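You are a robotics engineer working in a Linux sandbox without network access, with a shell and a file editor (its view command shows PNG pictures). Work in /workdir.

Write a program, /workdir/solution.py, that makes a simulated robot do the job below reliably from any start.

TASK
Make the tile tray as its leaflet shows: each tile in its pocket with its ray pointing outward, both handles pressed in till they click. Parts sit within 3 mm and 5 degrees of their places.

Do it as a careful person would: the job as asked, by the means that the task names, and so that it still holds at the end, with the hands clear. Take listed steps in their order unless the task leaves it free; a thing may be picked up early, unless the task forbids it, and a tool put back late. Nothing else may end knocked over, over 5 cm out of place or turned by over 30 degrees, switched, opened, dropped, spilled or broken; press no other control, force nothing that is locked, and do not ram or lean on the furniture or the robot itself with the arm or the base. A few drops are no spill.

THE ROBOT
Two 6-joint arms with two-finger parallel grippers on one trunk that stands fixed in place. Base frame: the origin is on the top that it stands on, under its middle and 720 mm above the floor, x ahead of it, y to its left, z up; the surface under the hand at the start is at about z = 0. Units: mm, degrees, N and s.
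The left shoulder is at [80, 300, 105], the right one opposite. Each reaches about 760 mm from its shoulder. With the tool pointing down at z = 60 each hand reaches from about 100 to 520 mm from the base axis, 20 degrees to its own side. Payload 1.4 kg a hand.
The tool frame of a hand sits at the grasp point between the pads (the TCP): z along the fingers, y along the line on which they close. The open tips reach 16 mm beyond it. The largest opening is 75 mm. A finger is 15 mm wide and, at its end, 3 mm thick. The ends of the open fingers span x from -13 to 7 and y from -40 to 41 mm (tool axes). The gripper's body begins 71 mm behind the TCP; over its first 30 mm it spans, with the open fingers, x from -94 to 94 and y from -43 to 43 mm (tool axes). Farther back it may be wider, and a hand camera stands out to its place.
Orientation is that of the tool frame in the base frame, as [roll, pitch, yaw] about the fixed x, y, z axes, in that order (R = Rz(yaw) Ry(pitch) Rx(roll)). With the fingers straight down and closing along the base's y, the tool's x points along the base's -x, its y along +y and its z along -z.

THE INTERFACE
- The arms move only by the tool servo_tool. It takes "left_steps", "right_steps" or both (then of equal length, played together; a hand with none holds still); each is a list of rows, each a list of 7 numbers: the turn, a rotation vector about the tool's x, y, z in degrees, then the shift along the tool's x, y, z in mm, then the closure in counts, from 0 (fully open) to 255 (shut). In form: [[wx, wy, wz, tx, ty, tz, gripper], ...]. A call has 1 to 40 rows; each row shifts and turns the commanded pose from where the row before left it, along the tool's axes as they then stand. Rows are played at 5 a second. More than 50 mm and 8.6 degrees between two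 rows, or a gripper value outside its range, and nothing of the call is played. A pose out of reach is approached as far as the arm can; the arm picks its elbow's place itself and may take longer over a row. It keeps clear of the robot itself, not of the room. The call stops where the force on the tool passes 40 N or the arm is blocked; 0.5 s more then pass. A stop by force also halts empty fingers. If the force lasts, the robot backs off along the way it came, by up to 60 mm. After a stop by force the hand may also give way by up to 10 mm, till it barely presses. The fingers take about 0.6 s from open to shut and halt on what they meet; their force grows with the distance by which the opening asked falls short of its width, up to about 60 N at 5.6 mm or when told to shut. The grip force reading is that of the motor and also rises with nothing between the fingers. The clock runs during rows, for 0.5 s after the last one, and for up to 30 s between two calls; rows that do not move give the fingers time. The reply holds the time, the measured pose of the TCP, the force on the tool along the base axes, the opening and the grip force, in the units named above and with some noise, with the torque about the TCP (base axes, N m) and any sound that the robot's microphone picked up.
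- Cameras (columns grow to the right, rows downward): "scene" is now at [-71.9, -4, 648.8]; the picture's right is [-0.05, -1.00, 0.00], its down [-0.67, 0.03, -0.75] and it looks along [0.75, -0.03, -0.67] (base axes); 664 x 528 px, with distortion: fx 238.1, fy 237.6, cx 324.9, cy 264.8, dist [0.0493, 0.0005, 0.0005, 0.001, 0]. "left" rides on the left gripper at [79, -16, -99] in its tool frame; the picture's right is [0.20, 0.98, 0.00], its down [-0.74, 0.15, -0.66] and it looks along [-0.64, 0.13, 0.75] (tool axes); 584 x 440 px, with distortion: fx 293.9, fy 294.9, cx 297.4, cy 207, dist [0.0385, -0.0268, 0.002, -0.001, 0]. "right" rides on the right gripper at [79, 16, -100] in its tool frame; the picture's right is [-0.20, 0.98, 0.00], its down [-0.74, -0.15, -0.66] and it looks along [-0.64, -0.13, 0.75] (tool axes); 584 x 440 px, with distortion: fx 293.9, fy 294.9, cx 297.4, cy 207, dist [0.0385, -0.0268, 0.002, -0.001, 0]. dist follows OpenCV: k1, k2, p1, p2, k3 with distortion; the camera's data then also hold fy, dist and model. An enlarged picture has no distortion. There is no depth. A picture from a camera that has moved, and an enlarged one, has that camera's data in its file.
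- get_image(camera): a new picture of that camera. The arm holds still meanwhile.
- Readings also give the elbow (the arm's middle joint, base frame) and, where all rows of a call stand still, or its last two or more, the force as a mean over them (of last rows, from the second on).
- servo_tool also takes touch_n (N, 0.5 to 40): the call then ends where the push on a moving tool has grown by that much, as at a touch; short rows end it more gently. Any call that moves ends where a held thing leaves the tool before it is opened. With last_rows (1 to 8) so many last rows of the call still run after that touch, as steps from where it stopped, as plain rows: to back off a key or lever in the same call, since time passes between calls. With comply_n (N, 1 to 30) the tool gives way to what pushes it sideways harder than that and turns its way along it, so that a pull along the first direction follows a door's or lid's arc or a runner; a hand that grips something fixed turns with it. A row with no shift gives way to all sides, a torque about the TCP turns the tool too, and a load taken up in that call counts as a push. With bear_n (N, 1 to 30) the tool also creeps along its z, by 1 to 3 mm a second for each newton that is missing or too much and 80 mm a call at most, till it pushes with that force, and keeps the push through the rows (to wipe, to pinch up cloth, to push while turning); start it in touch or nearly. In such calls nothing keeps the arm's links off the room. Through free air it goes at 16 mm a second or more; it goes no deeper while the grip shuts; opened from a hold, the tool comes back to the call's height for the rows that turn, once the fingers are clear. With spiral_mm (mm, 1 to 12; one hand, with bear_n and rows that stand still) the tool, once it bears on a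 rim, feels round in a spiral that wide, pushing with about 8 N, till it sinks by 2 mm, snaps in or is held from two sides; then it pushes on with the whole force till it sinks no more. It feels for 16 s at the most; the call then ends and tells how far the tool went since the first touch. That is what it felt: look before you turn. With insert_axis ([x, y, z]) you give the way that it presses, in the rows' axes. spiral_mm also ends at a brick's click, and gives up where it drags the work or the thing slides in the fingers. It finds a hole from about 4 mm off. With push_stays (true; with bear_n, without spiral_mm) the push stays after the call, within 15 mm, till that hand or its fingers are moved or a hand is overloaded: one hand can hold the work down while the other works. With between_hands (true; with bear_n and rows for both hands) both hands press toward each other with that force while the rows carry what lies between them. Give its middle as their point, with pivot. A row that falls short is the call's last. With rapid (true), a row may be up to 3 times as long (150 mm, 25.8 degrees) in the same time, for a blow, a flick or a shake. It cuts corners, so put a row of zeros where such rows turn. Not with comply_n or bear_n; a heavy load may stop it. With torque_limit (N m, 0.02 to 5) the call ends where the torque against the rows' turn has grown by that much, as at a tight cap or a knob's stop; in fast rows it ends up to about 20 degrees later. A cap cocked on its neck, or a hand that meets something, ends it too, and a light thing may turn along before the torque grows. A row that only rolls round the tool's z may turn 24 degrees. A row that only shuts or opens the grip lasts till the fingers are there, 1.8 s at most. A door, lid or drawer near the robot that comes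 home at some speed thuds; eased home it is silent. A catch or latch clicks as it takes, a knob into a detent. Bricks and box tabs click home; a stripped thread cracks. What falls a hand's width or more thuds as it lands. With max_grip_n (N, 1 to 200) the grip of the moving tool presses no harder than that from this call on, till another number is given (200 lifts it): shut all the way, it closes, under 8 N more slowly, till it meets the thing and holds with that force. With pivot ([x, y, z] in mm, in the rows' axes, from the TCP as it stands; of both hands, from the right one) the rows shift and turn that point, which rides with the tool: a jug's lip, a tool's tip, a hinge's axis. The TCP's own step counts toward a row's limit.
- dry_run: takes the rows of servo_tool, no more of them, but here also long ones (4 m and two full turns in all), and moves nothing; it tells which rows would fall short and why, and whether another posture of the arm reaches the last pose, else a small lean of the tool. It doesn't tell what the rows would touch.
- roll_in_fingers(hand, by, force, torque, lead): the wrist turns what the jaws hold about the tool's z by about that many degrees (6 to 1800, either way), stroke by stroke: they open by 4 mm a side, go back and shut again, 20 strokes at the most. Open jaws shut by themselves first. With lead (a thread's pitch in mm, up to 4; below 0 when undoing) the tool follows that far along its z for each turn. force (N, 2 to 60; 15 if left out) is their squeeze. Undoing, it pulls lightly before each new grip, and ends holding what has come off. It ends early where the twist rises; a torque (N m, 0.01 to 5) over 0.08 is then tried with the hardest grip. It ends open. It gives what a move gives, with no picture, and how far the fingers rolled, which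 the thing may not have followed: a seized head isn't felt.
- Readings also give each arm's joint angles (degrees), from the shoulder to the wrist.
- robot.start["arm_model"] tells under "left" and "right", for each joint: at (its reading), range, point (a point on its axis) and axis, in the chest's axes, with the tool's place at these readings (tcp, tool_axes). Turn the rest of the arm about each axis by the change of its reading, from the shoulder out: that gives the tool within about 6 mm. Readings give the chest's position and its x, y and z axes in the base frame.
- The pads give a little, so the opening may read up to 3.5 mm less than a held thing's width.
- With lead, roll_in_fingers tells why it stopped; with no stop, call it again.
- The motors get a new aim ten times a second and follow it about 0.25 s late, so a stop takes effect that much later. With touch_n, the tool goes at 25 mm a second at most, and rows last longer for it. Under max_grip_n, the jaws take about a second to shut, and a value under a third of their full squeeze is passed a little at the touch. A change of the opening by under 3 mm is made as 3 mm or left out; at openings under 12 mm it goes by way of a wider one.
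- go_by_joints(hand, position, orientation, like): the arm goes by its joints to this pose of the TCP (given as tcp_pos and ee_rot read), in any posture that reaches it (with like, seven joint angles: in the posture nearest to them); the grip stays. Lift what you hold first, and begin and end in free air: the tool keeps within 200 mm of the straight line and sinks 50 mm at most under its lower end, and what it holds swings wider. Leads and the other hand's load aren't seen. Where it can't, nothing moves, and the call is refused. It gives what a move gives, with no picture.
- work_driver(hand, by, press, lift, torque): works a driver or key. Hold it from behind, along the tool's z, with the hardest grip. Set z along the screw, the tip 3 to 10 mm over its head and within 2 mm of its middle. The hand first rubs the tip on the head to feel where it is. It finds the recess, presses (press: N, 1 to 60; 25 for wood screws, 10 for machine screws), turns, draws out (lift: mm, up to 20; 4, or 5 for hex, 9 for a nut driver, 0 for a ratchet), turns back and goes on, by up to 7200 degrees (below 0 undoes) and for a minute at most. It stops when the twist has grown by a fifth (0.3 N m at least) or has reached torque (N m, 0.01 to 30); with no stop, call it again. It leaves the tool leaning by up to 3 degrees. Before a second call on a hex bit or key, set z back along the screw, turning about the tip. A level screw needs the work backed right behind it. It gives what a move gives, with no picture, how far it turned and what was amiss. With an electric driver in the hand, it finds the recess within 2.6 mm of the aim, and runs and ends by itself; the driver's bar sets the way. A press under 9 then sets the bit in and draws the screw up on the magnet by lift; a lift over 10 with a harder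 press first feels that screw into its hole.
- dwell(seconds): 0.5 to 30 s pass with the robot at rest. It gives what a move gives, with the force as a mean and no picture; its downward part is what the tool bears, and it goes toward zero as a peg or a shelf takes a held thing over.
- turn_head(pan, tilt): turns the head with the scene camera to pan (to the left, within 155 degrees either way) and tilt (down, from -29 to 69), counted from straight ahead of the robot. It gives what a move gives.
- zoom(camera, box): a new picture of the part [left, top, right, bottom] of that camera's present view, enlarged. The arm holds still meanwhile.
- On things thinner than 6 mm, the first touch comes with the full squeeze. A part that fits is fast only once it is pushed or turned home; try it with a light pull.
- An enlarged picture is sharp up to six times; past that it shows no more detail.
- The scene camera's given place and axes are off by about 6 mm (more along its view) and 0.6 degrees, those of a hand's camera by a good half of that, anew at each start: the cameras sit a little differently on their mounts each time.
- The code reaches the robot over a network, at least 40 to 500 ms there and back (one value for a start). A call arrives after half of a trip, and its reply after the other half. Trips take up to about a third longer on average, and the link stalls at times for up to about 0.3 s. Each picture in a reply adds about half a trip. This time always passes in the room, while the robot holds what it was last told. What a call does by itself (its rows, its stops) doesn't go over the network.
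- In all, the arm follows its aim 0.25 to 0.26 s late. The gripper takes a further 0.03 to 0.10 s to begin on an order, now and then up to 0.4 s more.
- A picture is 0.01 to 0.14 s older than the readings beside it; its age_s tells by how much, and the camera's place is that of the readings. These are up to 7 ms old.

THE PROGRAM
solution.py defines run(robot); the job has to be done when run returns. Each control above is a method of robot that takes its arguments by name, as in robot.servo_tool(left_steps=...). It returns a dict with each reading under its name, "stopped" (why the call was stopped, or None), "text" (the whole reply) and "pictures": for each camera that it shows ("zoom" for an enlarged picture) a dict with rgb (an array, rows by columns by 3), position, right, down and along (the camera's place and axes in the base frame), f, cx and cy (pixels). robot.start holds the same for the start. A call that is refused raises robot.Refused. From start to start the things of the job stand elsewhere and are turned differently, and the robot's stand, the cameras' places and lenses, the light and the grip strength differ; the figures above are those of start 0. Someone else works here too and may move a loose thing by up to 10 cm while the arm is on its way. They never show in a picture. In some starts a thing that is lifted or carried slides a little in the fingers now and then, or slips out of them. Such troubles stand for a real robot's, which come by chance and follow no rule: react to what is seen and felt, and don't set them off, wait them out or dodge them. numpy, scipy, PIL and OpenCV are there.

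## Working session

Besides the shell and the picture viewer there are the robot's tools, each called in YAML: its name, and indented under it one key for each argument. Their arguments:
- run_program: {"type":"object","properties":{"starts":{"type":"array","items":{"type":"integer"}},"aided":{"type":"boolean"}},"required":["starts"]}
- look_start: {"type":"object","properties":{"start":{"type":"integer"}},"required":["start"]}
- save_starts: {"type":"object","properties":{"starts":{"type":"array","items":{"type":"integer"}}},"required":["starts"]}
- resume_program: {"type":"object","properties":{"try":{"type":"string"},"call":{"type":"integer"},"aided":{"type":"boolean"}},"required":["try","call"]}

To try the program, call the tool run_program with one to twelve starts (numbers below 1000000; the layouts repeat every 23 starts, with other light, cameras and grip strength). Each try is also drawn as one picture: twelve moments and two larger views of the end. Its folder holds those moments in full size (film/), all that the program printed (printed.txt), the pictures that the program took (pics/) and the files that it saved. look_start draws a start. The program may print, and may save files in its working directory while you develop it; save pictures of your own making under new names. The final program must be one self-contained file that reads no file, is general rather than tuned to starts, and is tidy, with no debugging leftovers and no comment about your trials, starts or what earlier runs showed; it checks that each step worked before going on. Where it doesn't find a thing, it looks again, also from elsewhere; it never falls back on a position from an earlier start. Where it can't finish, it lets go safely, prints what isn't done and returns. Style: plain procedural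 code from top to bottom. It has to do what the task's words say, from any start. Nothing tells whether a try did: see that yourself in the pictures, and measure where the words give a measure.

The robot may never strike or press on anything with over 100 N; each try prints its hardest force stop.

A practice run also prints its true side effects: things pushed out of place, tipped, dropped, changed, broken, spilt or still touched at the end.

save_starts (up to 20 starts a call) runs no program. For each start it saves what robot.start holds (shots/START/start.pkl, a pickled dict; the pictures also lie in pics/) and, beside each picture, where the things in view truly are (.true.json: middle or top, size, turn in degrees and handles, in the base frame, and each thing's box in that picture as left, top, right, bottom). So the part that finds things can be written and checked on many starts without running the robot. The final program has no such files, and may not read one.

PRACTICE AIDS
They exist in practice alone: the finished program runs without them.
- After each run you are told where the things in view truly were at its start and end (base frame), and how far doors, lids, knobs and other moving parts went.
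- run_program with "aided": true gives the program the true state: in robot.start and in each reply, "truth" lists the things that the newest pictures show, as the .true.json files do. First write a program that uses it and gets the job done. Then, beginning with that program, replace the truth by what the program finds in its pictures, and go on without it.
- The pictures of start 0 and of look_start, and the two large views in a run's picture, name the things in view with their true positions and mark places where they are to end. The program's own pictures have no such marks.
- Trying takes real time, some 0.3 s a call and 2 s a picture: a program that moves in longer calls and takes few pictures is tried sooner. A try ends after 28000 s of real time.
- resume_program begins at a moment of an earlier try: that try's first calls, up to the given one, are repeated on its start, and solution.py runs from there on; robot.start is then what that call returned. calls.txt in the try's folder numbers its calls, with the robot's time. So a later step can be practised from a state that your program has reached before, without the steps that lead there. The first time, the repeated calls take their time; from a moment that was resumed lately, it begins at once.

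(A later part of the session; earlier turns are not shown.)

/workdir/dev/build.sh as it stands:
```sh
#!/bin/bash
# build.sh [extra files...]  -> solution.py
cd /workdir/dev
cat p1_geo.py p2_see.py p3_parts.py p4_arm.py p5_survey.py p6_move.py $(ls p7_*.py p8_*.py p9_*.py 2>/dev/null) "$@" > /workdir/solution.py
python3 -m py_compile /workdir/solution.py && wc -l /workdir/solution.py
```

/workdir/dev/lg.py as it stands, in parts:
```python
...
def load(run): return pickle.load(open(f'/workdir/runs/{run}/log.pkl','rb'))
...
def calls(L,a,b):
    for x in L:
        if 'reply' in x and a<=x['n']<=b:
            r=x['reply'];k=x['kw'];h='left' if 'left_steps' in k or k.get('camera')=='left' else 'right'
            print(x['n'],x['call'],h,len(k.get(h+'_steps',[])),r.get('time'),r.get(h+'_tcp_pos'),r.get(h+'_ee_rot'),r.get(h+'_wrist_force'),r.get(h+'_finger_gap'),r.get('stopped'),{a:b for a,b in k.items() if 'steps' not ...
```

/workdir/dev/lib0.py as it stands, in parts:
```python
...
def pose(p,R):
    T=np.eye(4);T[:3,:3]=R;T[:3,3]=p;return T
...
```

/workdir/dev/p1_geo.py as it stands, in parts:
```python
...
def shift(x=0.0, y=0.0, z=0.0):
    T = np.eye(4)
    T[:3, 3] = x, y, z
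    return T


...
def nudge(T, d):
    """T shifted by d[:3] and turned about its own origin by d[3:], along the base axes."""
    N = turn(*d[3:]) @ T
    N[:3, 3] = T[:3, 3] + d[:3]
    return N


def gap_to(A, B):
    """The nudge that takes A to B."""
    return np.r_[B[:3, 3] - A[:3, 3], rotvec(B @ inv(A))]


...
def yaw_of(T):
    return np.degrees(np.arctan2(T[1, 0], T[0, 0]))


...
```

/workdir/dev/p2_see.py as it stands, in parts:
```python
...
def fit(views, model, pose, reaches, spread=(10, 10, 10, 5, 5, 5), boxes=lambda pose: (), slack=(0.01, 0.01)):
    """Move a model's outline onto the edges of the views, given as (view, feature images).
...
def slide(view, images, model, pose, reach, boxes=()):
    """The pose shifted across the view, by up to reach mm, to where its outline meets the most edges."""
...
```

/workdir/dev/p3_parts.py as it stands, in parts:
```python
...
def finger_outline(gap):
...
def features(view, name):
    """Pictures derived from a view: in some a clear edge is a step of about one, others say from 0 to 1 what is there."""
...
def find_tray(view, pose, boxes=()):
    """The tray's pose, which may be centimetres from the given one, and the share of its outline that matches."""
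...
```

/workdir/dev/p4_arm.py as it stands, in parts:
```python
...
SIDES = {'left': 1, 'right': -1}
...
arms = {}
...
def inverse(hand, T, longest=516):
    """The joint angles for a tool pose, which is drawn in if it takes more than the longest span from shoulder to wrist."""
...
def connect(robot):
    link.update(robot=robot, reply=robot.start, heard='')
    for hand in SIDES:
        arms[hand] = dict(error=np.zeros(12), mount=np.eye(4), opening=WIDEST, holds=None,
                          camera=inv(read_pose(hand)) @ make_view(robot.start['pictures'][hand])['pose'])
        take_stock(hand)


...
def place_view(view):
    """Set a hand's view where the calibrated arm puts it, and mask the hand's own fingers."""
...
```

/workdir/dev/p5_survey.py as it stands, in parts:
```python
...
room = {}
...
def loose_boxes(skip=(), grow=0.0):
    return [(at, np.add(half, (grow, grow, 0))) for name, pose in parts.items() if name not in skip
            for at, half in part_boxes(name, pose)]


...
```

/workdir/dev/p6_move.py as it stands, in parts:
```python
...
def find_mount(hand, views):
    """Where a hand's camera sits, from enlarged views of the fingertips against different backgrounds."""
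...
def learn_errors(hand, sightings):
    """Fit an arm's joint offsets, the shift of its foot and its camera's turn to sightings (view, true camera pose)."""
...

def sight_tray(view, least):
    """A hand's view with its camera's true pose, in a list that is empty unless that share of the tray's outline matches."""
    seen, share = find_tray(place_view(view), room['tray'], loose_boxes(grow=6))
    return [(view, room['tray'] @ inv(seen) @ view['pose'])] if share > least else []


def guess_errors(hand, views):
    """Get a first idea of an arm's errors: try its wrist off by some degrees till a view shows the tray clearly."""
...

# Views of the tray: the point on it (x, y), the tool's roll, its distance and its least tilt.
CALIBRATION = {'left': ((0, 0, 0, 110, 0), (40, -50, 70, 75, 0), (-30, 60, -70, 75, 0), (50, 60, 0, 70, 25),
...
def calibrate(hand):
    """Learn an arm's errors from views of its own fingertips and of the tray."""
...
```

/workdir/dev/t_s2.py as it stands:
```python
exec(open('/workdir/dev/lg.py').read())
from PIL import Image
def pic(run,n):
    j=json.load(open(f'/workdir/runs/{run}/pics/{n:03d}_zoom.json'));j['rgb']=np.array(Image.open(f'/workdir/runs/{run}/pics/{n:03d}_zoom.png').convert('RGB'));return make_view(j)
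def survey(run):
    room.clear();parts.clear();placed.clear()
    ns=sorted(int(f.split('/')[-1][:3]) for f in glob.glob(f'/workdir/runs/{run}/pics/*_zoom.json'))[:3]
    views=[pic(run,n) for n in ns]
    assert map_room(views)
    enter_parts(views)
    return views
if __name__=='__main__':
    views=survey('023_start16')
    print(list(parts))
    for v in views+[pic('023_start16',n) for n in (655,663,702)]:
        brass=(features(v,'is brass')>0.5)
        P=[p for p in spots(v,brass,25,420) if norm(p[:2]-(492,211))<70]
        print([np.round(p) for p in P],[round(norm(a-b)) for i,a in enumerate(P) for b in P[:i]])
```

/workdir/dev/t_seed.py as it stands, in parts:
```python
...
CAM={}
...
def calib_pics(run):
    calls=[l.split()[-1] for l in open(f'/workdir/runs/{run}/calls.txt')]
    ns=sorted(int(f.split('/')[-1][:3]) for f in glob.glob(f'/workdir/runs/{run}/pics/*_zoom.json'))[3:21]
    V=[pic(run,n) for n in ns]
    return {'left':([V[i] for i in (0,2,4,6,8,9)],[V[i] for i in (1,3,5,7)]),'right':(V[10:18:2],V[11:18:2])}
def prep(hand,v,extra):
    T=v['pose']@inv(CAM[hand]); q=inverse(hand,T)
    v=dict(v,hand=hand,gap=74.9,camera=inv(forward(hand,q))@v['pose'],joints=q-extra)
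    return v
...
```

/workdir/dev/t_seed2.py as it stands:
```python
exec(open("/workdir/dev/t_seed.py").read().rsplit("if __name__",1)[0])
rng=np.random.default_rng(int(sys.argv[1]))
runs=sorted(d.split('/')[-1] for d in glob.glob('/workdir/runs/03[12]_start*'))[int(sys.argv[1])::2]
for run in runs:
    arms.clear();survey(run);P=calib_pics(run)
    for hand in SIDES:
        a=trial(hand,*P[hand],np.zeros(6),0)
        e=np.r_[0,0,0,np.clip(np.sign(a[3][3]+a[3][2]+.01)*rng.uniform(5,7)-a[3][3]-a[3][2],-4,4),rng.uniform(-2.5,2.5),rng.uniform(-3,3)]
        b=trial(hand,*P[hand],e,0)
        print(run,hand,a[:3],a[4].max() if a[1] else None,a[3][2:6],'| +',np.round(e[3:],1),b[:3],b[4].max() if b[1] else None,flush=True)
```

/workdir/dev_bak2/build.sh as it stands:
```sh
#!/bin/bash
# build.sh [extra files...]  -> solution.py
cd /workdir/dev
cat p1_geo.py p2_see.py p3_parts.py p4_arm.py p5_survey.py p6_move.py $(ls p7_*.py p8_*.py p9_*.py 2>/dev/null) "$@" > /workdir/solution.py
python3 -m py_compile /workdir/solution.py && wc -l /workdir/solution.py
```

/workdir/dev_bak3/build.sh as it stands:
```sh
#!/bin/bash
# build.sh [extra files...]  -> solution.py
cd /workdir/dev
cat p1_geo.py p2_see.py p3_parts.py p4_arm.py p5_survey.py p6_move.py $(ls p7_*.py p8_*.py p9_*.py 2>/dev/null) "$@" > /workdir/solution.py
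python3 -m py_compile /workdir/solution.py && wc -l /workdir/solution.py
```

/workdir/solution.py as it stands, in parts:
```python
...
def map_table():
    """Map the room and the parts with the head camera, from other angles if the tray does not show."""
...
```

View /workdir/pics/m.png

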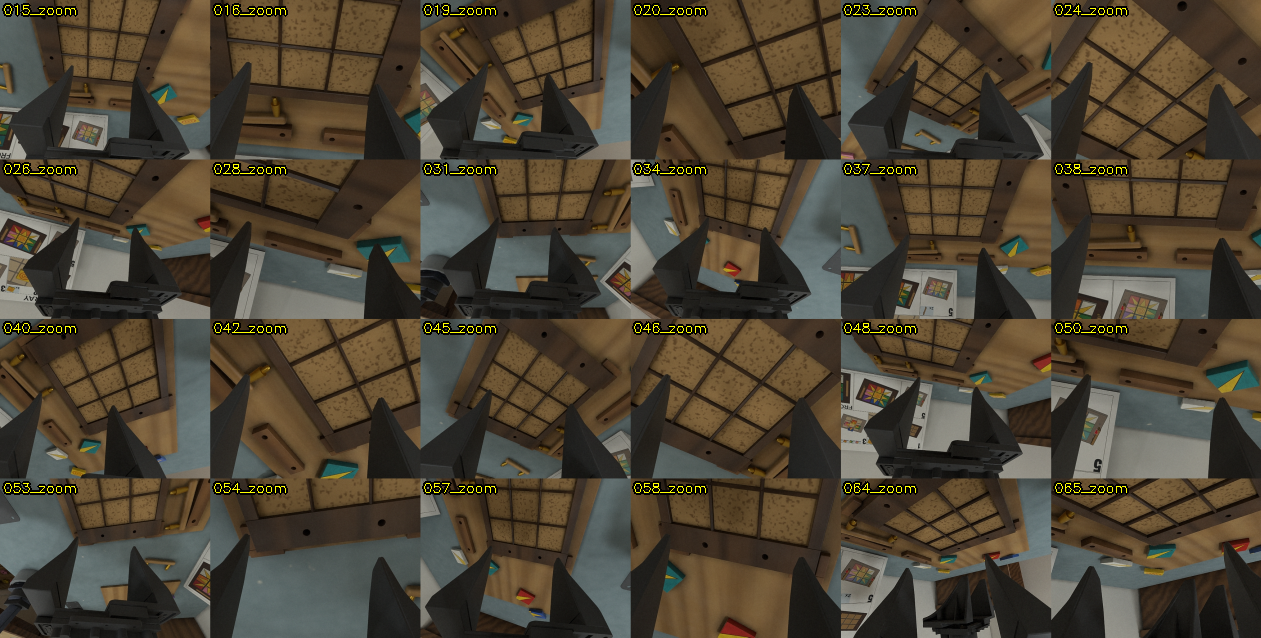

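```bash
cd /workdir/dev; cat > t_67.py <<'E'
exec(open("/workdir/dev/t_seed.py").read().rsplit("if __name__",1)[0])
run='032_start67';survey(run);P=calib_pics(run);print(room['tray'][:3,3],yaw_of(room['tray']))
hand='left'
for extra in (np.zeros(6),np.r_[0,0,0,4,-2.5,.9]):
  for seed in (0,1):
    arms[hand]=dict(error=np.zeros(12),mount=np.eye(4))
    views=[prep(hand,v,extra) for v in P[hand][0]];tips=[place_view(prep(hand,v,extra)) for v in P[hand][1]]
    print('mount',find_mount(hand,tips),arms[hand]['mount'][:3,3])
    if seed: guess_errors(hand,views);print(' seed',arms[hand]['error'])
    S=[]
    for view in views:
        seen,share=find_tray(place_view(view),room['tray'],loose_boxes(grow=6))
        print('  ',round(share,2),gap_to(room['tray'],seen))
        S+=sight_tray(view,0.55)
        if S: learn_errors(hand,S)
    print('  ',arms[hand]['error'])
E
python3 t_67.py
```

```text
[308. 254.  24.] 0.7143239579357394
mount True [ 6.24 -0.59 -2.59]
   0.95 [ 2.1  -4.58 -1.45  1.24 -0.02 -5.7 ]
   0.89 [ 1.43 -0.16 -0.27  0.25 -0.37 -0.02]
   0.9 [-0.38  0.46  0.26 -0.17 -0.13  0.16]
   0.93 [-0.26  2.74 -1.61  1.28 -0.14  0.64]
   0.96 [ 1.07 -0.03 -0.38 -0.53  0.25 -0.25]
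   0.93 [ 2.08 -0.12 -0.07  0.29 -0.04  0.36]
   [ 1.2  -0.32  1.18 -1.07 -1.51  4.15 -2.42  8.44  5.07 -0.21  0.13 -0.24]
mount True [ 6.24 -0.59 -2.59]
 seed [ 2.75 -0.49  0.17  0.13 -1.19  2.87 -2.38  0.21 -0.24  0.04 -0.02 -0.07]
   0.94 [ 0.01 -0.    0.    0.01  0.01 -0.01]
   0.89 [ 1.42 -0.16 -0.27  0.25 -0.37 -0.02]
   0.9 [-0.38  0.46  0.26 -0.17 -0.13  0.16]
   0.93 [-0.26  2.74 -1.61  1.28 -0.14  0.64]
   0.96 [ 1.07 -0.03 -0.38 -0.53  0.25 -0.25]
   0.93 [ 2.08 -0.11 -0.07  0.29 -0.04  0.36]
   [ 1.2  -0.32  1.18 -1.07 -1.51  4.15 -2.42  8.44  5.07 -0.21  0.13 -0.24]
mount True [ 6.24 -0.59 -2.59]
   0.73 [-23.98   9.01  -7.34   3.24  -3.92  -6.5 ]
   0.59 [  3.67  -4.17 -11.05  -2.31  -4.49  -0.55]
   0.46 [ 3.29 -0.9  -0.03 -0.5  -1.94  0.42]
   0.7 [ 1.32  3.41  0.68  1.63 -0.27  1.09]
   0.5 [-0.19 -1.17 -8.25 -3.74 -1.74  0.51]
   0.51 [ 2.25 -2.22  0.97 -0.91  0.65 -0.14]
   [ 1.71 -1.15  3.39  1.18 -5.5   5.05 53.91 11.63 11.44 -1.34  0.39  0.1 ]
mount True [ 6.24 -0.59 -2.59]
 seed [ 3.77  4.64 -6.03  0.07 -3.35  2.89  3.15 -0.14  1.79  0.12  4.27 -0.05]
   0.74 [-0.22  0.01 -0.26  0.02 -0.52 -0.01]
   0.59 [-0.27  1.83 -5.75  1.49 -2.05 -0.51]
   0.46 [ 3.25 -0.85  0.   -0.49 -1.87  0.42]
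   0.7 [ 1.39  3.3   0.66  1.59 -0.25  1.08]
   0.5 [-0.2  -1.18 -8.23 -3.74 -1.72  0.52]
   0.51 [ 2.26 -2.21  0.95 -0.88  0.65 -0.13]
   [ 1.7  -1.14  3.38  1.2  -5.48  5.06 53.92 11.59 11.42 -1.33  0.38  0.09]
```

save_starts:
  starts: [67,61,58]

```text
shots/67: start.pkl, pics/000_scene.true.json, pics/000_right.true.json, pics/000_left.true.json
shots/61: start.pkl, pics/000_scene.true.json, pics/000_right.true.json, pics/000_left.true.json
shots/58: start.pkl, pics/000_scene.true.json, pics/000_right.true.json, pics/000_left.true.json
```

```bash
cd /workdir; python3 - <<'E'
import glob
for d in sorted(glob.glob('runs/0[23][1235]_start*/calls.txt')):
    if d[5:8] not in ('023','025','031','032'): continue
    c=[l.split()[-1][0] for l in open(d)][8:60]
    s=''.join(c)
    print(d[5:16],s)
E
```

```text
023_start12 sszzszzszzszzszszssszzszzszzszzsszzsszssssszzsssssss
023_start13 sszzszzszzszzszszssszzszzszzszzsszzsszsssssssssszzss
023_start14 sszzszzszzszzszszssszzszzszzszzsszzsszssssssszzsszzs
023_start15 sszzszzszzszzszszssszzszzszzszzsszzsszssssssszssssss
023_start16 sszzszzszzszzszszssszzszzszzszzsszzsszsssssszzsssszz
023_start17 sszzszzszzszzszszssszzszzszzszzsszzsszsssssszzsssszz
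023_start18 sszzszzszzszzszszssszzszzszzszzsszzsszsssssssszzsszz
023_start19 sszzszzszzszzszszssszzszzszzszzsszzsszsssssszzsszzss
023_start20 sszzszzszzszzszszssszzszzszzszzsszzsszssssszzsssssss
023_start21 sszzszzszzszzszszsszzszzszzszzsszzsszsssssszsssssszz
023_start22 sszzszzszzszzszszssszzszzszzszzsszzsszsssssszzssssss
025_start35 sszzszzszzszzszszssszzszzszzszzsszzsszsssssszzsszzss
025_start36 sszzszzszzszzszszssszzszzszzszzsszzsszsssssszzsssssz
025_start37 sszzszzszzszzszszssszzszzszzszzsszzsszssssssszzssszz
025_start38 sszzszzszzszzszszssszzszzszzszzsszzsszssssszsssssszz
025_start39 sszzszzszzszzszszssszzszzszzszzsszzsszsssssszzssssss
025_start40 sszzszzszzszzszszssszzszzszzszzsszzsszsssssszzssszzs
025_start41 sszzszzszzszzszszssszzszzszzszzsszzsszsssssszzssszzs
025_start42 sszzszzszzszzszszssszzszzszzszzsszzsszszzsszssssssss
025_start43 sszzszzszzszzszszssszzszzszzszzsszzsszssssszzsssssss
025_start44 sszzszzszzszzszszssszzszzszzszzsszzsszsssssszssssssz
025_start45 sszzszzszzszzszszssszzszzszzszzsszzsszssssszzszzssss
025_start47 sszzszzszzszzszszssszzszzszzszzsszzsszssssszzsssszzs
031_start48 sszzszzszzszzszszssszzszzszzszzsszzsszssssssssssszzs
031_start49 sszzszzszzszzszszssszzszzszzszzsszzsszsssssszzsssszz
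031_start50 sszzszzszzszzszszssszzszzszzszzsszzsszsssssszssssssz
031_start51 sszzszzszzszzszszssszzszzszzszzsszzsszssssssggsszzss
031_start53 sszzszzszzszzszszssszzszzszzszzsszzsszsssssszzsszzss
031_start55 sszzszzszzszzszszssszzszzszzszzsszzsszsssssssszzsssz
031_start57 sszzszzszzszzszszsszzszzszzszzsszzsszsssssszzssssszz
031_start69 sszzszzszzszzszszssszzszzszzszzsszzsszsssssszzsssssz
031_start70 sszzszzszzszzszszssszzszzszzszzsszzszszzsszssssszzss
031_start75 sszzszzszzszzszszsszzszzszzszzsszzsszssssssssszzsszz
031_start77 sszzszzszzszzszszssszzszzszzszzsszzsszssssssssszzszz
031_start79 sszzszzszzszzszszssszzszzszzszzsszzsszsssssssszzsszz
032_start58 sszzszzszzszzszszssszzszzszzszzsszzsszsssssszzsszzss
032_start59 sszzszzszzszzszszssszzszzszzszzsszzsszssssssszzssssz
032_start60 sszzszzszzszzszszssszzszzszzszzsszzsszssssssssszzsss
032_start61 sszzszzszzszzszszssszzszzszzszzszzszzszzszzggsssst
032_start62 sszzszzszzszzszszssszzszzszzszzsszzsszsssssszzsssszz
032_start63 sszzszzszzszzszszssszzszzszzszzsszzsszsssssszzsszzss
032_start64 sszzszzszzszzszszssszzszzszzszzsszzsszsssssszzszzsss
032_start65 sszzszzszzszzszszssszzszzszzszzsszzsszssssssssszzszz
032_start66 sszzszzszzszzszszssszzszzszzszzsszzsszssssszzssszzss
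032_start67 sszzszzszzszzszszszzszzszzszzszzszzssszzszzszzszzssz
032_start68 sszzszzszzszzszszsszzszzszzszzsszzsszssssszzszzszzss
```

```bash
cd /workdir/dev; cat > t_67b.py <<'E'
exec(open("/workdir/dev/t_seed.py").read().rsplit("if __name__",1)[0])
class R: pass
for st in (67,61,58):
    run=f'032_start{st}';arms.clear();survey(run);P=calib_pics(run)
    r=R();r.start=pickle.load(open(f'/workdir/shots/{st}/start.pkl','rb'));connect(r)
    for hand in SIDES:
        print(st,hand,arms[hand]['camera'][:3,3],gap_to(CAM[hand],arms[hand]['camera']))
    for hand in (['left'] if st==67 else SIDES):
        cam=arms[hand]['camera']
        def prep2(v):
            T=v['pose']@inv(cam);return place_view(dict(v,hand=hand,gap=74.9,camera=cam,joints=inverse(hand,T)))
        views=[prep2(v) for v in P[hand][1]]
        view = dict(views[0], pose=np.mean([view['camera'] for view in views], 0), hidden=0 * views[0]['hidden'])
        pairs = [(dict(view, rgb=one['rgb'], pose=one['camera']), [features(one, 'black')]) for one in views]
        images, model = [np.mean([images[0] for _, images in pairs], 0)], finger_outline(views[0]['gap'])
        sight = -view['pose'][:3, 3] / norm(view['pose'][:3, 3])
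        guesses = [slide(view, images, model, shift(*sight * depth), 9) for depth in (-8, -4, 0, 4, 8)]
        fits = [fit(pairs, model, guess, (2, 1.5, 1, 1, 0.6, 0.6), (4, 4, 4, 0.05, 0.05, 0.05)) for guess in guesses]
        print('  ',hand,[(np.round(f[:3,3],1),round(float(s),2)) for f,s in fits],[(v['f'][0],v['c'],v['rgb'].shape) for v in views][:2])
        print('  ',find_mount(hand,views))
        S=[]
        for view in [prep2(v) for v in P[hand][0]]:
            seen,share=find_tray(place_view(view),room['tray'],loose_boxes(grow=6))
            print('     ',round(share,2),gap_to(room['tray'],seen))
            S+=sight_tray(view,0.55)
            if S: learn_errors(hand,S)
        print('   ',arms[hand]['error'])
E
python3 t_67b.py
```

```text
67 left [ 79.04 -16.58 -99.64] [ 0.04 -0.58 -0.14  0.01  0.06 -0.22]
67 right [ 78.83  16.65 -99.39] [-0.17  0.65  0.11 -0.12  0.05  0.13]
   left [(array([  1.9,   2.5, -10.6]), 0.53), (array([-5.4,  1.1, -4.2]), 0.4), (array([-6. ,  0.4,  2.5]), 0.92), (array([-6. ,  0.4,  2.5]), 0.91), (array([-6. ,  0.4,  2.5]), 0.91)] [(np.float64(661.7), array([289., 284.]), (443, 584, 3)), (np.float64(661.7), array([289., 284.]), (443, 584, 3))]
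   True
      0.95 [ 2.39 -4.4  -1.52  1.24 -0.02 -5.7 ]
      0.89 [ 1.11 -0.03 -0.26  0.26 -0.37 -0.02]
      0.9 [-0.09  0.21  0.15 -0.14 -0.11  0.16]
      0.93 [-0.01  2.64 -1.31  1.17 -0.15  0.61]
      0.96 [ 1.11 -0.41 -0.37 -0.51  0.26 -0.25]
      0.93 [ 1.92  0.01 -0.39  0.29 -0.06  0.36]
    [ 1.2  -0.41  1.44 -1.23 -1.51  4.24 -2.07  8.37  5.86 -0.2   0.14 -0.15]
61 left [ 79.03 -16.37 -99.72] [ 0.03 -0.37 -0.22  0.09  0.11 -0.12]
61 right [ 78.98  16.46 -99.67] [-0.02  0.46 -0.17  0.01  0.05  0.34]
   left [(array([ 3.8, -5.2, -7.3]), 0.51), (array([ 0.7, -2.9, -1.9]), 0.5), (array([-1.7, -1.1,  2.1]), 0.92), (array([-1.7, -1.1,  2.1]), 0.92), (array([-1.7, -1.1,  2.1]), 0.92)] [(np.float64(661.7), array([289., 284.]), (443, 584, 3)), (np.float64(661.7), array([289., 284.]), (443, 584, 3))]
   True
      0.97 [-4.08 12.64 -0.82  1.37  1.88 -0.77]
      0.93 [ 1.27  0.12 -0.16 -0.01 -0.19  0.35]
      0.89 [ 1.09  1.02 -0.66 -0.2  -0.21 -0.19]
      0.94 [ 1.38  0.68 -0.34  0.09 -0.04  0.37]
      0.91 [ 0.67 -0.77  0.33 -0.34 -0.13 -0.25]
      0.94 [ 1.05 -0.82 -0.86  0.09  0.01  0.34]
    [-0.23 -0.11  0.79 -2.76 -0.56  0.7  -6.06 -4.06  5.75 -0.04 -0.04 -0.12]
   right [(array([ 3.7,  0.9, -5.5]), 0.55), (array([-2. , -3.7,  4.1]), 0.91), (array([-2. , -3.7,  4.1]), 0.91), (array([-2. , -3.7,  4.1]), 0.91), (array([-2. , -3.7,  4.1]), 0.91)] [(np.float64(662.0), array([293.5, 285.1]), (443, 584, 3)), (np.float64(662.0), array([293.5, 285.1]), (443, 584, 3))]
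   True
      0.32 [-16.77  16.98  14.23   2.36  -0.92  -1.56]
      0.33 [-2.12 22.05 29.17  4.48  0.9   1.54]
      0.28 [-8.62 19.16 13.65  2.27 -3.34 -4.36]
      0.43 [-18.22  16.85  15.6    5.92   0.47   0.36]
    [0. 0. 0. 0. 0. 0. 0. 0. 0. 0. 0. 0.]
58 left [ 79.25 -16.67 -99.63] [ 0.25 -0.67 -0.13  0.03 -0.02 -0.18]
58 right [ 79.21  16.87 -99.26] [0.21 0.87 0.24 0.04 0.02 0.2 ]
   left [(array([ 4.3, -4.4, -6.8]), 0.51), (array([ 0.1, -1.3,  0.6]), 0.9), (array([ 0.1, -1.3,  0.6]), 0.9), (array([ 0.1, -1.3,  0.6]), 0.9), (array([-3.3,  1.2,  6.1]), 0.51)] [(np.float64(661.7), array([289., 284.]), (443, 584, 3)), (np.float64(661.7), array([289., 284.]), (443, 584, 3))]
   True
      0.95 [-2.33  7.64 -1.03  1.36  1.23 -2.72]
      0.94 [ 0.77 -0.49  0.54  0.12  0.14  0.27]
      0.97 [ 0.21 -0.45 -0.21 -0.33 -0.06 -0.28]
      0.93 [ 1.64  0.11 -0.38 -0.02 -0.06  0.34]
      0.93 [ 0.75 -0.93  0.35 -0.34 -0.01 -0.27]
      0.92 [ 0.72 -1.04 -0.42 -0.08  0.2   0.32]
    [ 0.46 -0.01  1.22 -3.02 -0.25  1.98 -6.88 -1.07  7.81  0.23  0.13 -0.16]
   right [(array([  0.8,   1.2, -10. ]), 0.52), (array([-4.2, -2.5, -2. ]), 0.93), (array([-4.2, -2.5, -2. ]), 0.93), (array([-4.2, -2.5, -2. ]), 0.93), (array([-7.5, -5. ,  3.2]), 0.51)] [(np.float64(661.7), array([295.7, 282.8]), (443, 584, 3)), (np.float64(661.7), array([295.7, 282.8]), (443, 584, 3))]
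   True
      0.9 [-2.47 13.59  7.65  1.05 -2.24  2.61]
      0.98 [ 1.2   0.75  0.63  0.08 -0.32 -0.12]
      0.9 [-0.25 -2.68 -0.73 -0.16 -0.09 -0.46]
      0.9 [-1.42 -0.38 -0.33  0.07  0.22  0.18]
    [-1.11 -0.1   0.59  1.62  0.37 -2.15  3.26  0.68 -0.11 -0.24 -0.04 -0.22]
```

```bash
cd /workdir/dev; python3 - <<'E'
s=open('p6_move.py').read()
a=s.index('def sight_tray');b=s.index('# Views of the tray')
new='''def sight_tray(view):
    """The share of the tray's outline that matches in a hand's view, and the sighting: the view and its true pose."""
    seen, share = find_tray(place_view(view), room['tray'], loose_boxes(grow=6))
    return share, (view, room['tray'] @ inv(seen) @ view['pose'])


def guess_errors(hand, views):
    """Get a first idea of an arm's errors from the view that matches best. The wrist is tried off by some degrees,
    since the pockets also match fairly well when taken for their neighbours."""
    best = 0.55, None
    for wrist in sorted(((pitch, lean) for pitch in range(-9, 10, 3) for lean in (0, -4, 4)), key=norm):
        arms[hand]['error'][3:5] = wrist
        best = max([best, *map(sight_tray, views)], key=lambda found: found[0])
        if best[0] > 0.85:
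            break
    arms[hand]['error'] = np.zeros(12)
    if best[1]:
        learn_errors(hand, best[1:])


'''
s=s[:a]+new+s[b:]
old='''        for view in views:
            sightings += sight_tray(view, 0.55)
            if sightings:
                learn_errors(hand, sightings)
'''
new='''        for share, sighting in map(sight_tray, views):
            if share > 0.55:
                sightings.append(sighting)
                learn_errors(hand, sightings)
'''
assert old in s
s=s.replace(old,new)
open('p6_move.py','w').write(s)
s=open('t_seed.py').read()
s=s.replace('''    for view in views:
        S+=sight_tray(view,0.55)
        if S: learn_errors(hand,S)
''','''    for share,sg in map(sight_tray,views):
        if share>0.55: S.append(sg);learn_errors(hand,S)
''')
open('t_seed.py','w').write(s)
E
cat > x8.py <<'E'


_fm, _st, _look = find_mount, sight_tray, look
def find_mount(hand, views):
    r = _fm(hand, views); print('mount', hand, r, np.round(arms[hand]['mount'][:3, 3], 1)); return r
def sight_tray(view):
    r = _st(view); print('  share', round(float(r[0]), 2), end=''); return r
def look(hand, at=None, radius=0):
    v = _look(hand, at, radius); print('look', hand, radius, np.round(gap_to(arms[hand]['camera'], v['camera']), 1), v['gap']); return v
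def run(robot):
    connect(robot); map_table()
    for hand in SIDES:
        calibrate(hand); print(np.round(arms[hand]['error'], 1))
E
./build.sh x8.py
```

```text
1849 /workdir/solution.py
```

run_program:
  starts: [67,61]
  aided: true

```text
start 67: the program ran to its end; ended at 91 s after 38 calls; force stops 0; side effects: none; picture: runs/034_start67/film.png
truly, at the start (base frame, mm): teal tile middle [421.0, 414.0, 15.0], turned 48.0 degrees; blue tile middle [265.0, 582.0, 12.0], turned 110.0 degrees; purple tile middle [492.0, -191.0, 15.0], turned -48.0 degrees; green tile middle [414.0, -239.0, 15.0], turned -20.0 degrees; yellow tile middle [521.0, 538.0, 13.0], turned 142.0 degrees; pink tile middle [262.0, -308.0, 15.0], turned 19.0 degrees; white tile middle [526.0, 408.0, 11.0], turned 102.0 degrees; orange tile middle [408.0, -322.0, 15.0], turned 2.0 degrees; red tile middle [309.0, 506.0, 15.0], turned -111.0 degrees; tray handle middle [434.0, 181.0, 16.0], turned -174.0 degrees; tray handle middle [426.0, 9.0, 6.0], turned -105.0 degrees; tile parts board middle [375.0, -240.0, 5.0], turned -90.0 degrees; tile work board middle [355.0, 345.0, 11.0], turned -90.0 degrees; tray frame middle [310.0, 247.0, 17.0], turned -90.0 degrees; order tray middle [430.0, 980.0, 195.0], turned -90.0 degrees; tile tray leaflet middle [642.0, 77.0, 133.0], turned -89.0 degrees
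truly, at the end (base frame, mm): teal tile middle [421.0, 414.0, 15.0], turned 48.0 degrees; blue tile middle [265.0, 582.0, 12.0], turned 110.0 degrees; yellow tile middle [521.0, 538.0, 13.0], turned 142.0 degrees; pink tile middle [262.0, -308.0, 15.0], turned 19.0 degrees; white tile middle [526.0, 408.0, 11.0], turned 102.0 degrees; red tile middle [309.0, 506.0, 15.0], turned -111.0 degrees; tray handle middle [434.0, 181.0, 16.0], turned -174.0 degrees; tray frame middle [310.0, 247.0, 17.0], turned -90.0 degrees; tile work board middle [355.0, 345.0, 11.0], turned -90.0 degrees; tile tray leaflet middle [642.0, 77.0, 133.0], turned -89.0 degrees; tile parts board middle [375.0, -240.0, 5.0], turned -90.0 degrees
look left 140 [ 0.2  0.3 -0.  -0.  -0.   0. ] 75.0
look left 45 [ 0.2  0.2 -0.  -0.  -0.   0. ] 75.0
look left 140 [ 0.4  0.2 -0.2 -0.  -0.   0. ] 75.0
look left 45 [ 0.4  0.1  0.2 -0.1  0.   0. ] 75.0
look left 140 [ 0.   0.1 -0.2 -0.1  0.1  0. ] 75.0
look left 45 [ 0.   0.1 -0.2 -0.1  0.1 -0. ] 75.0
look left 140 [ 0.  -0.2  0.2 -0.1 -0.1  0. ] 75.0
look left 45 [ 0.  -0.2  0.2 -0.1 -0.1  0. ] 75.0
look left 140 [-0.3  0.2  0.   0.   0.1  0.1] 75.0
look left 140 [ 0.1  0.1  0.3 -0.  -0.1 -0. ] 75.0
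mount left True [ 5.9 -0.6 -2.6]
  share 0.94  share 0.91  share 0.9  share 0.93  share 0.97  share 0.92  share 0.94  share 0.91  share 0.9  share 0.93  share 0.97  share 0.92[ 1.2 -0.4  1.6 -1.4 -1.5  4.1 -2.   8.3  6.7 -0.2  0.1 -0.3]
look right 140 [ 0.4  0.4 -0.   0.1 -0.1  0.1] 75.0
look right 45 [ 0.3  0.4  0.1  0.1 -0.1  0.1] 75.0
look right 140 [-0.1 -0.4 -0.2  0.1 -0.1  0.1] 75.0
look right 45 [-0.1 -0.4 -0.2  0.1 -0.1  0.1] 75.0
look right 140 [ 0.3  0.  -0.2  0.   0.   0.1] 75.0
look right 45 [ 0.2  0.  -0.1  0.   0.   0.1] 75.0
look right 140 [ 0.1 -0.3 -0.2  0.1 -0.1  0.1] 75.0
look right 45 [ 0.1 -0.2 -0.2  0.1 -0.1  0.1] 75.0
mount right True [3.  0.2 5.3]
  share 0.88  share 0.89  share 0.96  share 0.72  share 0.88  share 0.89  share 0.96  share 0.72[ 0.1  0.5  0.9  0.8 -0.2  1.3  5.8  4.4  4.7 -0.2  0.1 -0.1]

start 61: the program ran to its end; ended at 77 s after 39 calls; force stops 0; side effects: none; picture: runs/034_start61/film.png
truly, at the start (base frame, mm): teal tile middle [310.0, 507.0, 15.0], turned -175.0 degrees; blue tile middle [475.0, 502.0, 15.0], turned 174.0 degrees; purple tile middle [309.0, -345.0, 15.0], turned -116.0 degrees; green tile middle [503.0, -231.0, 15.0], turned 176.0 degrees; yellow tile middle [519.0, 425.0, 13.0], turned -137.0 degrees; pink tile middle [337.0, -191.0, 15.0], turned -20.0 degrees; white tile middle [387.0, 454.0, 15.0], turned 62.0 degrees; orange tile middle [467.0, -290.0, 15.0], turned 176.0 degrees; red tile middle [261.0, 401.0, 15.0], turned 114.0 degrees; tray handle middle [476.0, 256.0, 31.0], turned 56.0 degrees; tray handle middle [332.0, 33.0, 6.0], turned -85.0 degrees; tile parts board middle [368.0, -303.0, 5.0], turned -93.0 degrees; order tray middle [430.0, 930.0,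 195.0], turned -90.0 degrees; tile work board middle [355.0, 295.0, 11.0], turned -90.0 degrees
truly, at the end (base frame, mm): teal tile middle [310.0, 507.0, 15.0], turned -175.0 degrees; blue tile middle [475.0, 502.0, 15.0], turned 174.0 degrees; purple tile middle [309.0, -345.0, 15.0], turned -116.0 degrees; yellow tile middle [519.0, 425.0, 13.0], turned -137.0 degrees; white tile middle [387.0, 454.0, 15.0], turned 62.0 degrees; red tile middle [261.0, 401.0, 15.0], turned 114.0 degrees; tray handle middle [476.0, 256.0, 31.0], turned 56.0 degrees; tray handle middle [332.0, 33.0, 6.0], turned -85.0 degrees; tray frame middle [310.0, 197.0, 17.0], turned -90.0 degrees; tile work board middle [355.0, 295.0, 11.0], turned -90.0 degrees; tile tray leaflet middle [641.0, 109.0, 133.0], turned -89.0 degrees; tile parts board middle [368.0, -303.0, 5.0], turned -93.0 degrees
look left 140 [ 0.1  0.5  0.1 -0.1 -0.   0. ] 75.0
look left 45 [ 0.   0.4  0.1 -0.1 -0.   0. ] 75.0
look left 140 [-0.5 -0.1  0.  -0.1  0.1  0. ] 75.0
look left 45 [-0.5 -0.1  0.  -0.1  0.1  0. ] 75.0
look left 140 [ 0.2  0.4  0.1 -0.  -0.1  0. ] 75.0
look left 45 [ 0.2  0.4  0.1 -0.  -0.1  0. ] 75.0
look left 140 [-0.1  0.2 -0.1  0.1 -0.1  0. ] 75.0
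look left 45 [-0.1  0.2 -0.1  0.1 -0.1  0. ] 75.0
look left 140 [-0.   0.  -0.1 -0.1 -0.1  0. ] 75.0
look left 140 [-0.2  0.1 -0.2 -0.1  0.1 -0. ] 75.0
mount left True [ 1.9  0.8 -2.2]
  share 0.97  share 0.93  share 0.89  share 0.94  share 0.9  share 0.94  share 0.97  share 0.93  share 0.89  share 0.94  share 0.9  share 0.94[-0.2 -0.   0.7 -2.7 -0.6  0.6 -6.1 -3.8  5.6 -0.  -0.1 -0.3]
look right 140 [-0.  -0.3  0.1  0.   0.1 -0. ] 75.0
look right 45 [-0.  -0.3  0.1  0.   0.1 -0. ] 75.0
look right 140 [-0.1 -0.3  0.3 -0.   0.1 -0.1] 75.0
look right 45 [-0.1 -0.3  0.3 -0.   0.1 -0.1] 75.0
look right 140 [-0.  -0.2  0.3  0.1 -0.  -0.1] 75.0
look right 45 [-0.  -0.2  0.3  0.1 -0.  -0.1] 75.0
look right 140 [-0.1 -0.2  0.4  0.   0.  -0. ] 75.0
look right 45 [-0.1 -0.2  0.4  0.   0.  -0. ] 75.0
mount right True [ 2.2  3.9 -4.6]
  share 0.32  share 0.33  share 0.28  share 0.41  share 0.39  share 0.34  share 0.22  share 0.3  share 0.41  share 0.98  share 0.49  share 0.9  share 0.93  share 0.98  share 0.91  share 0.91[-1.2 -0.3  1.2  4.3 -2.8  1.7 10.3  5.  -1.1 -0.   0.  -0.1]
```

```bash
cd /workdir/dev; cat > t_67c.py <<'E'
exec(open("/workdir/dev/t_seed.py").read().rsplit("if __name__",1)[0])
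class R: pass
st=67;hand='left'
run=f'032_start{st}';arms.clear();survey(run);P=calib_pics(run)
r=R();r.start=pickle.load(open(f'/workdir/shots/{st}/start.pkl','rb'))
rng=np.random.default_rng(0)
for k in range(14):
    connect(r);cam=arms[hand]['camera']
    def prep2(v,d):
        c=nudge(cam,d);T=v['pose']@inv(c);return place_view(dict(v,hand=hand,gap=75.0,camera=c,joints=inverse(hand,T)))
    D=rng.normal(size=(6,6))*(.25,.25,.25,.07,.07,.07)
    tips=[prep2(v,d) for v,d in zip(P[hand][1],D)];views=[prep2(v,d) for v,d in zip(P[hand][0],D)]
    m=find_mount(hand,tips);out=[]
    for seed in (0,1):
        arms[hand]['error']=np.zeros(12);arms[hand]['mount']=arms[hand]['seat']
        if seed: guess_errors(hand,views)
        S=[];sh=[]
        for share,sg in map(sight_tray,views):
            sh.append(round(float(share),2))
            if share>.55: S.append(sg);learn_errors(hand,S)
        out+=[sh,np.round(arms[hand]['error'][6:9])]
    print(m,np.round(arms[hand]['seat'][:3,3],1),*out)
E
python3 t_67c.py
```

```text
True [ 6.4 -0.4 -2.4] [0.95, 0.89, 0.9, 0.93, 0.96, 0.93] [-3.  9.  5.] [0.94, 0.89, 0.9, 0.93, 0.96, 0.93] [-3.  9.  5.]
True [ 6.4 -0.4 -2.6] [0.94, 0.89, 0.9, 0.93, 0.96, 0.93] [-3.  9.  5.] [0.95, 0.89, 0.9, 0.93, 0.96, 0.93] [-3.  9.  5.]
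True [ 5.7 -0.5 -1.8] [0.94, 0.89, 0.9, 0.93, 0.96, 0.94] [-2.  8.  7.] [0.95, 0.89, 0.9, 0.93, 0.96, 0.94] [-2.  8.  7.]
True [ 6.5 -0.5 -2.4] [0.95, 0.89, 0.9, 0.93, 0.96, 0.93] [-3.  9.  5.] [0.94, 0.89, 0.9, 0.93, 0.96, 0.93] [-3.  9.  5.]
True [ 6.  -0.7 -2.5] [0.94, 0.89, 0.9, 0.93, 0.96, 0.93] [-2.  8.  5.] [0.95, 0.89, 0.9, 0.93, 0.96, 0.93] [-2.  8.  5.]
True [ 5.8 -0.2 -2.2] [0.95, 0.89, 0.9, 0.93, 0.96, 0.93] [-2.  8.  7.] [0.95, 0.89, 0.9, 0.93, 0.96, 0.93] [-2.  8.  7.]
True [ 6.  -0.2 -2.4] [0.95, 0.89, 0.9, 0.93, 0.96, 0.93] [-2.  8.  6.] [0.94, 0.89, 0.9, 0.93, 0.96, 0.93] [-2.  8.  6.]
True [ 6.  -0.8 -2.1] [0.95, 0.89, 0.9, 0.93, 0.96, 0.93] [-2.  8.  6.] [0.95, 0.89, 0.9, 0.93, 0.96, 0.93] [-2.  8.  6.]
True [ 6.6 -0.6 -3.2] [0.95, 0.89, 0.9, 0.93, 0.96, 0.93] [-3.  9.  4.] [0.94, 0.89, 0.9, 0.93, 0.96, 0.93] [-3.  9.  4.]
True [ 6.1 -0.4 -3. ] [0.95, 0.89, 0.9, 0.93, 0.96, 0.93] [-2.  8.  5.] [0.94, 0.89, 0.9, 0.93, 0.96, 0.93] [-2.  8.  5.]
True [ 6.2 -0.9 -2.4] [0.95, 0.89, 0.9, 0.93, 0.96, 0.93] [-2.  8.  5.] [0.94, 0.89, 0.9, 0.93, 0.96, 0.93] [-2.  8.  5.]
True [ 6.3 -0.5 -2.8] [0.95, 0.89, 0.9, 0.93, 0.96, 0.93] [-3.  9.  5.] [0.95, 0.89, 0.9, 0.93, 0.96, 0.93] [-3.  9.  5.]
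True [ 5.9 -0.6 -2.8] [0.94, 0.89, 0.9, 0.93, 0.96, 0.93] [-2.  8.  5.] [0.95, 0.89, 0.9, 0.93, 0.96, 0.93] [-2.  8.  5.]
True [ 6.2 -0.3 -2.5] [0.95, 0.89, 0.9, 0.93, 0.96, 0.93] [-2.  9.  6.] [0.94, 0.89, 0.9, 0.93, 0.96, 0.93] [-2.  9.  6.]
```

```bash
cd /workdir; paste <(head -26 runs/032_start67/calls.txt) <(head -26 runs/034_start67/calls.txt) | sed -n 8,26p; python3 - <<'E'
import glob,json
for run in ('032_start67','034_start67'):
    for f in sorted(glob.glob(f'/workdir/runs/{run}/pics/*_zoom.json'))[3:13]:
        j=json.load(open(f));print(run[:3],f[-13:-10],j['position'],j['along'],j['f'],j['cx'],j['cy'],j['age_s'])
E
cd dev; (OMP_NUM_THREADS=1 python3 t_seed2.py 0 > /tmp/s0.txt 2>&1 &  OMP_NUM_THREADS=1 python3 t_seed2.py 1 > /tmp/s1.txt 2>&1; wait); cat /tmp/s0.txt /tmp/s1.txt | sed 's/np.True_/T/g; s/np.False_/F/g; s/03._start//' | grep -vE "left \(T, 6.*\(T, 6|right \(T, 4.*\(T, 4"; grep "start67 left" /tmp/s1.txt; wc -l /tmp/s0.txt /tmp/s1.txt
```

```text
8 18.9 s zoom	8 18.9 s zoom
9 34.5 s servo_tool	9 32.8 s servo_tool
10 36.2 s servo_tool	10 34.5 s servo_tool
11 36.7 s zoom	11 34.9 s zoom
12 37.3 s zoom	12 35.5 s zoom
13 40.9 s servo_tool	13 39.1 s servo_tool
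14 41.3 s zoom	14 39.5 s zoom
15 41.9 s zoom	15 40.1 s zoom
16 47.2 s servo_tool	16 45.5 s servo_tool
17 47.7 s zoom	17 45.9 s zoom
18 48.3 s zoom	18 46.5 s zoom
19 52.2 s servo_tool	19 50.4 s servo_tool
20 52.7 s zoom	20 50.9 s zoom
21 53.3 s zoom	21 51.5 s zoom
22 58.4 s servo_tool	22 56.6 s servo_tool
23 58.9 s zoom	23 57.0 s zoom
24 66.5 s servo_tool	24 64.6 s servo_tool
25 66.9 s zoom	25 65.0 s zoom
26 72.4 s servo_tool	26 70.9 s servo_tool
032 015 [228.1, 252.9, 233.9] [0.6513, 0.012, -0.7587] 333.7 292.5 237.7 0.035
032 016 [228.1, 252.9, 234.0] [0.6514, 0.0119, -0.7587] 661.7 289.0 284.0 0.027
032 019 [311.4, 132.1, 199.6] [0.2989, 0.5857, -0.7534] 317.7 271.8 227.5 0.022
032 020 [311.3, 132.1, 199.5] [0.2989, 0.5857, -0.7534] 661.7 289.0 284.0 0.031
032 023 [231.7, 379.4, 199.2] [0.3823, -0.5297, -0.7571] 362.2 309.0 228.4 0.045
032 024 [231.7, 379.4, 199.2] [0.3823, -0.5297, -0.7571] 661.7 289.0 284.0 0.021
032 026 [204.9, 290.9, 131.2] [0.9249, 0.1786, -0.3357] 294.0 298.4 210.3 0.045
032 028 [204.9, 290.9, 131.2] [0.9248, 0.1786, -0.3358] 661.7 289.0 284.0 0.04
032 031 [298.6, 274.2, 191.2] [-0.0916, -0.6523, -0.7524] 293.4 295.6 210.3 0.032
032 034 [243.3, 201.3, 204.8] [0.254, 0.6368, -0.728] 293.4 295.6 210.3 0.039
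034 015 [226.0, 252.7, 233.8] [0.6535, 0.012, -0.7568] 334.4 290.8 238.3 0.045
034 016 [226.0, 252.6, 233.8] [0.6536, 0.012, -0.7568] 661.7 289.0 284.0 0.03
034 019 [311.3, 132.9, 200.5] [0.302, 0.5842, -0.7533] 317.7 271.8 227.5 0.029
034 020 [311.4, 132.9, 200.1] [0.3009, 0.5844, -0.7536] 661.7 289.0 284.0 0.034
034 023 [231.6, 379.0, 199.0] [0.3807, -0.5297, -0.7579] 361.3 308.4 228.4 0.016
034 024 [231.6, 379.0, 199.0] [0.3807, -0.5297, -0.7579] 661.7 289.0 284.0 0.044
034 026 [205.5, 291.3, 132.3] [0.9243, 0.1771, -0.338] 294.0 298.4 210.3 0.029
034 028 [205.5, 291.3, 132.3] [0.9243, 0.1772, -0.3381] 661.7 289.0 284.0 0.034
034 031 [297.5, 274.5, 191.4] [-0.091, -0.6535, -0.7514] 293.4 295.6 210.3 0.039
034 034 [243.6, 200.0, 203.5] [0.2554, 0.6372, -0.7272] 293.4 295.6 210.3 0.026
75 right (T, 3, 0.8) 0.5 [ 0.   0.7 -1.6 -0.7] | + [ 4.  -1.7  2.8] (T, 3, 3.3) 0.5
67 right (F, 3, 0.3) 7.6 [ 0.3 -0.2 -0.6  4.4] | + [ 4.   1.7 -1.3] (F, 3, 1.7) 7.7
032_start67 left (np.True_, 6, 0.3) 1.7 [ 1.2 -1.1 -1.5  4.2] | + [ 4.  -2.5  0.9] (np.True_, 6, 1.3) 1.7
  24 /tmp/s0.txt
  22 /tmp/s1.txt
  46 total
```

```bash
cd /workdir/dev; ./build.sh; python3 /tmp/lint.py | head -3; mkdir -p ../dev_bak7; cp p[0-9]_*.py ../dev_bak7/; cd ..; diff solution_031.py solution.py; grep -cE "pickle|truth|dbg|Spy|print\('(look|mount)" solution.py
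```

```text
1836 /workdir/solution.py
unused globals ['run'] dups []
restate unused {None} undefined set() shadows set()
send unused {None} undefined set() shadows set()
1078c1078
<     """Fit an arm's joint offsets, the shift of its foot and its camera's turn to (joint readings, true camera pose)."""
---
>     """Fit an arm's joint offsets, the shift of its foot and its camera's turn to sightings (view, true camera pose)."""
1089a1090,1109
> def sight_tray(view):
>     """The share of the tray's outline that matches in a hand's view, and the sighting: the view and its true pose."""
>     seen, share = find_tray(place_view(view), room['tray'], loose_boxes(grow=6))
>     return share, (view, room['tray'] @ inv(seen) @ view['pose'])
> 
> 
> def guess_errors(hand, views):
>     """Get a first idea of an arm's errors from the view that matches best. The wrist is tried off by some degrees,
>     since the pockets also match fairly well when taken for their neighbours."""
>     best = 0.55, None
>     for wrist in sorted(((pitch, lean) for pitch in range(-9, 10, 3) for lean in (0, -4, 4)), key=norm):
>         arms[hand]['error'][3:5] = wrist
>         best = max([best, *map(sight_tray, views)], key=lambda found: found[0])
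>         if best[0] > 0.85:
>             break
>     arms[hand]['error'] = np.zeros(12)
>     if best[1]:
>         learn_errors(hand, best[1:])
> 
> 
1108,1109c1128,1130
<         for view in views:
<             seen, share = find_tray(place_view(view), room['tray'], loose_boxes(grow=6))
---
>         if not sightings:
>             guess_errors(hand, views)
>         for share, sighting in map(sight_tray, views):
1111c1132
<                 sightings.append((view, room['tray'] @ inv(seen) @ view['pose']))
---
>                 sightings.append(sighting)
0
```

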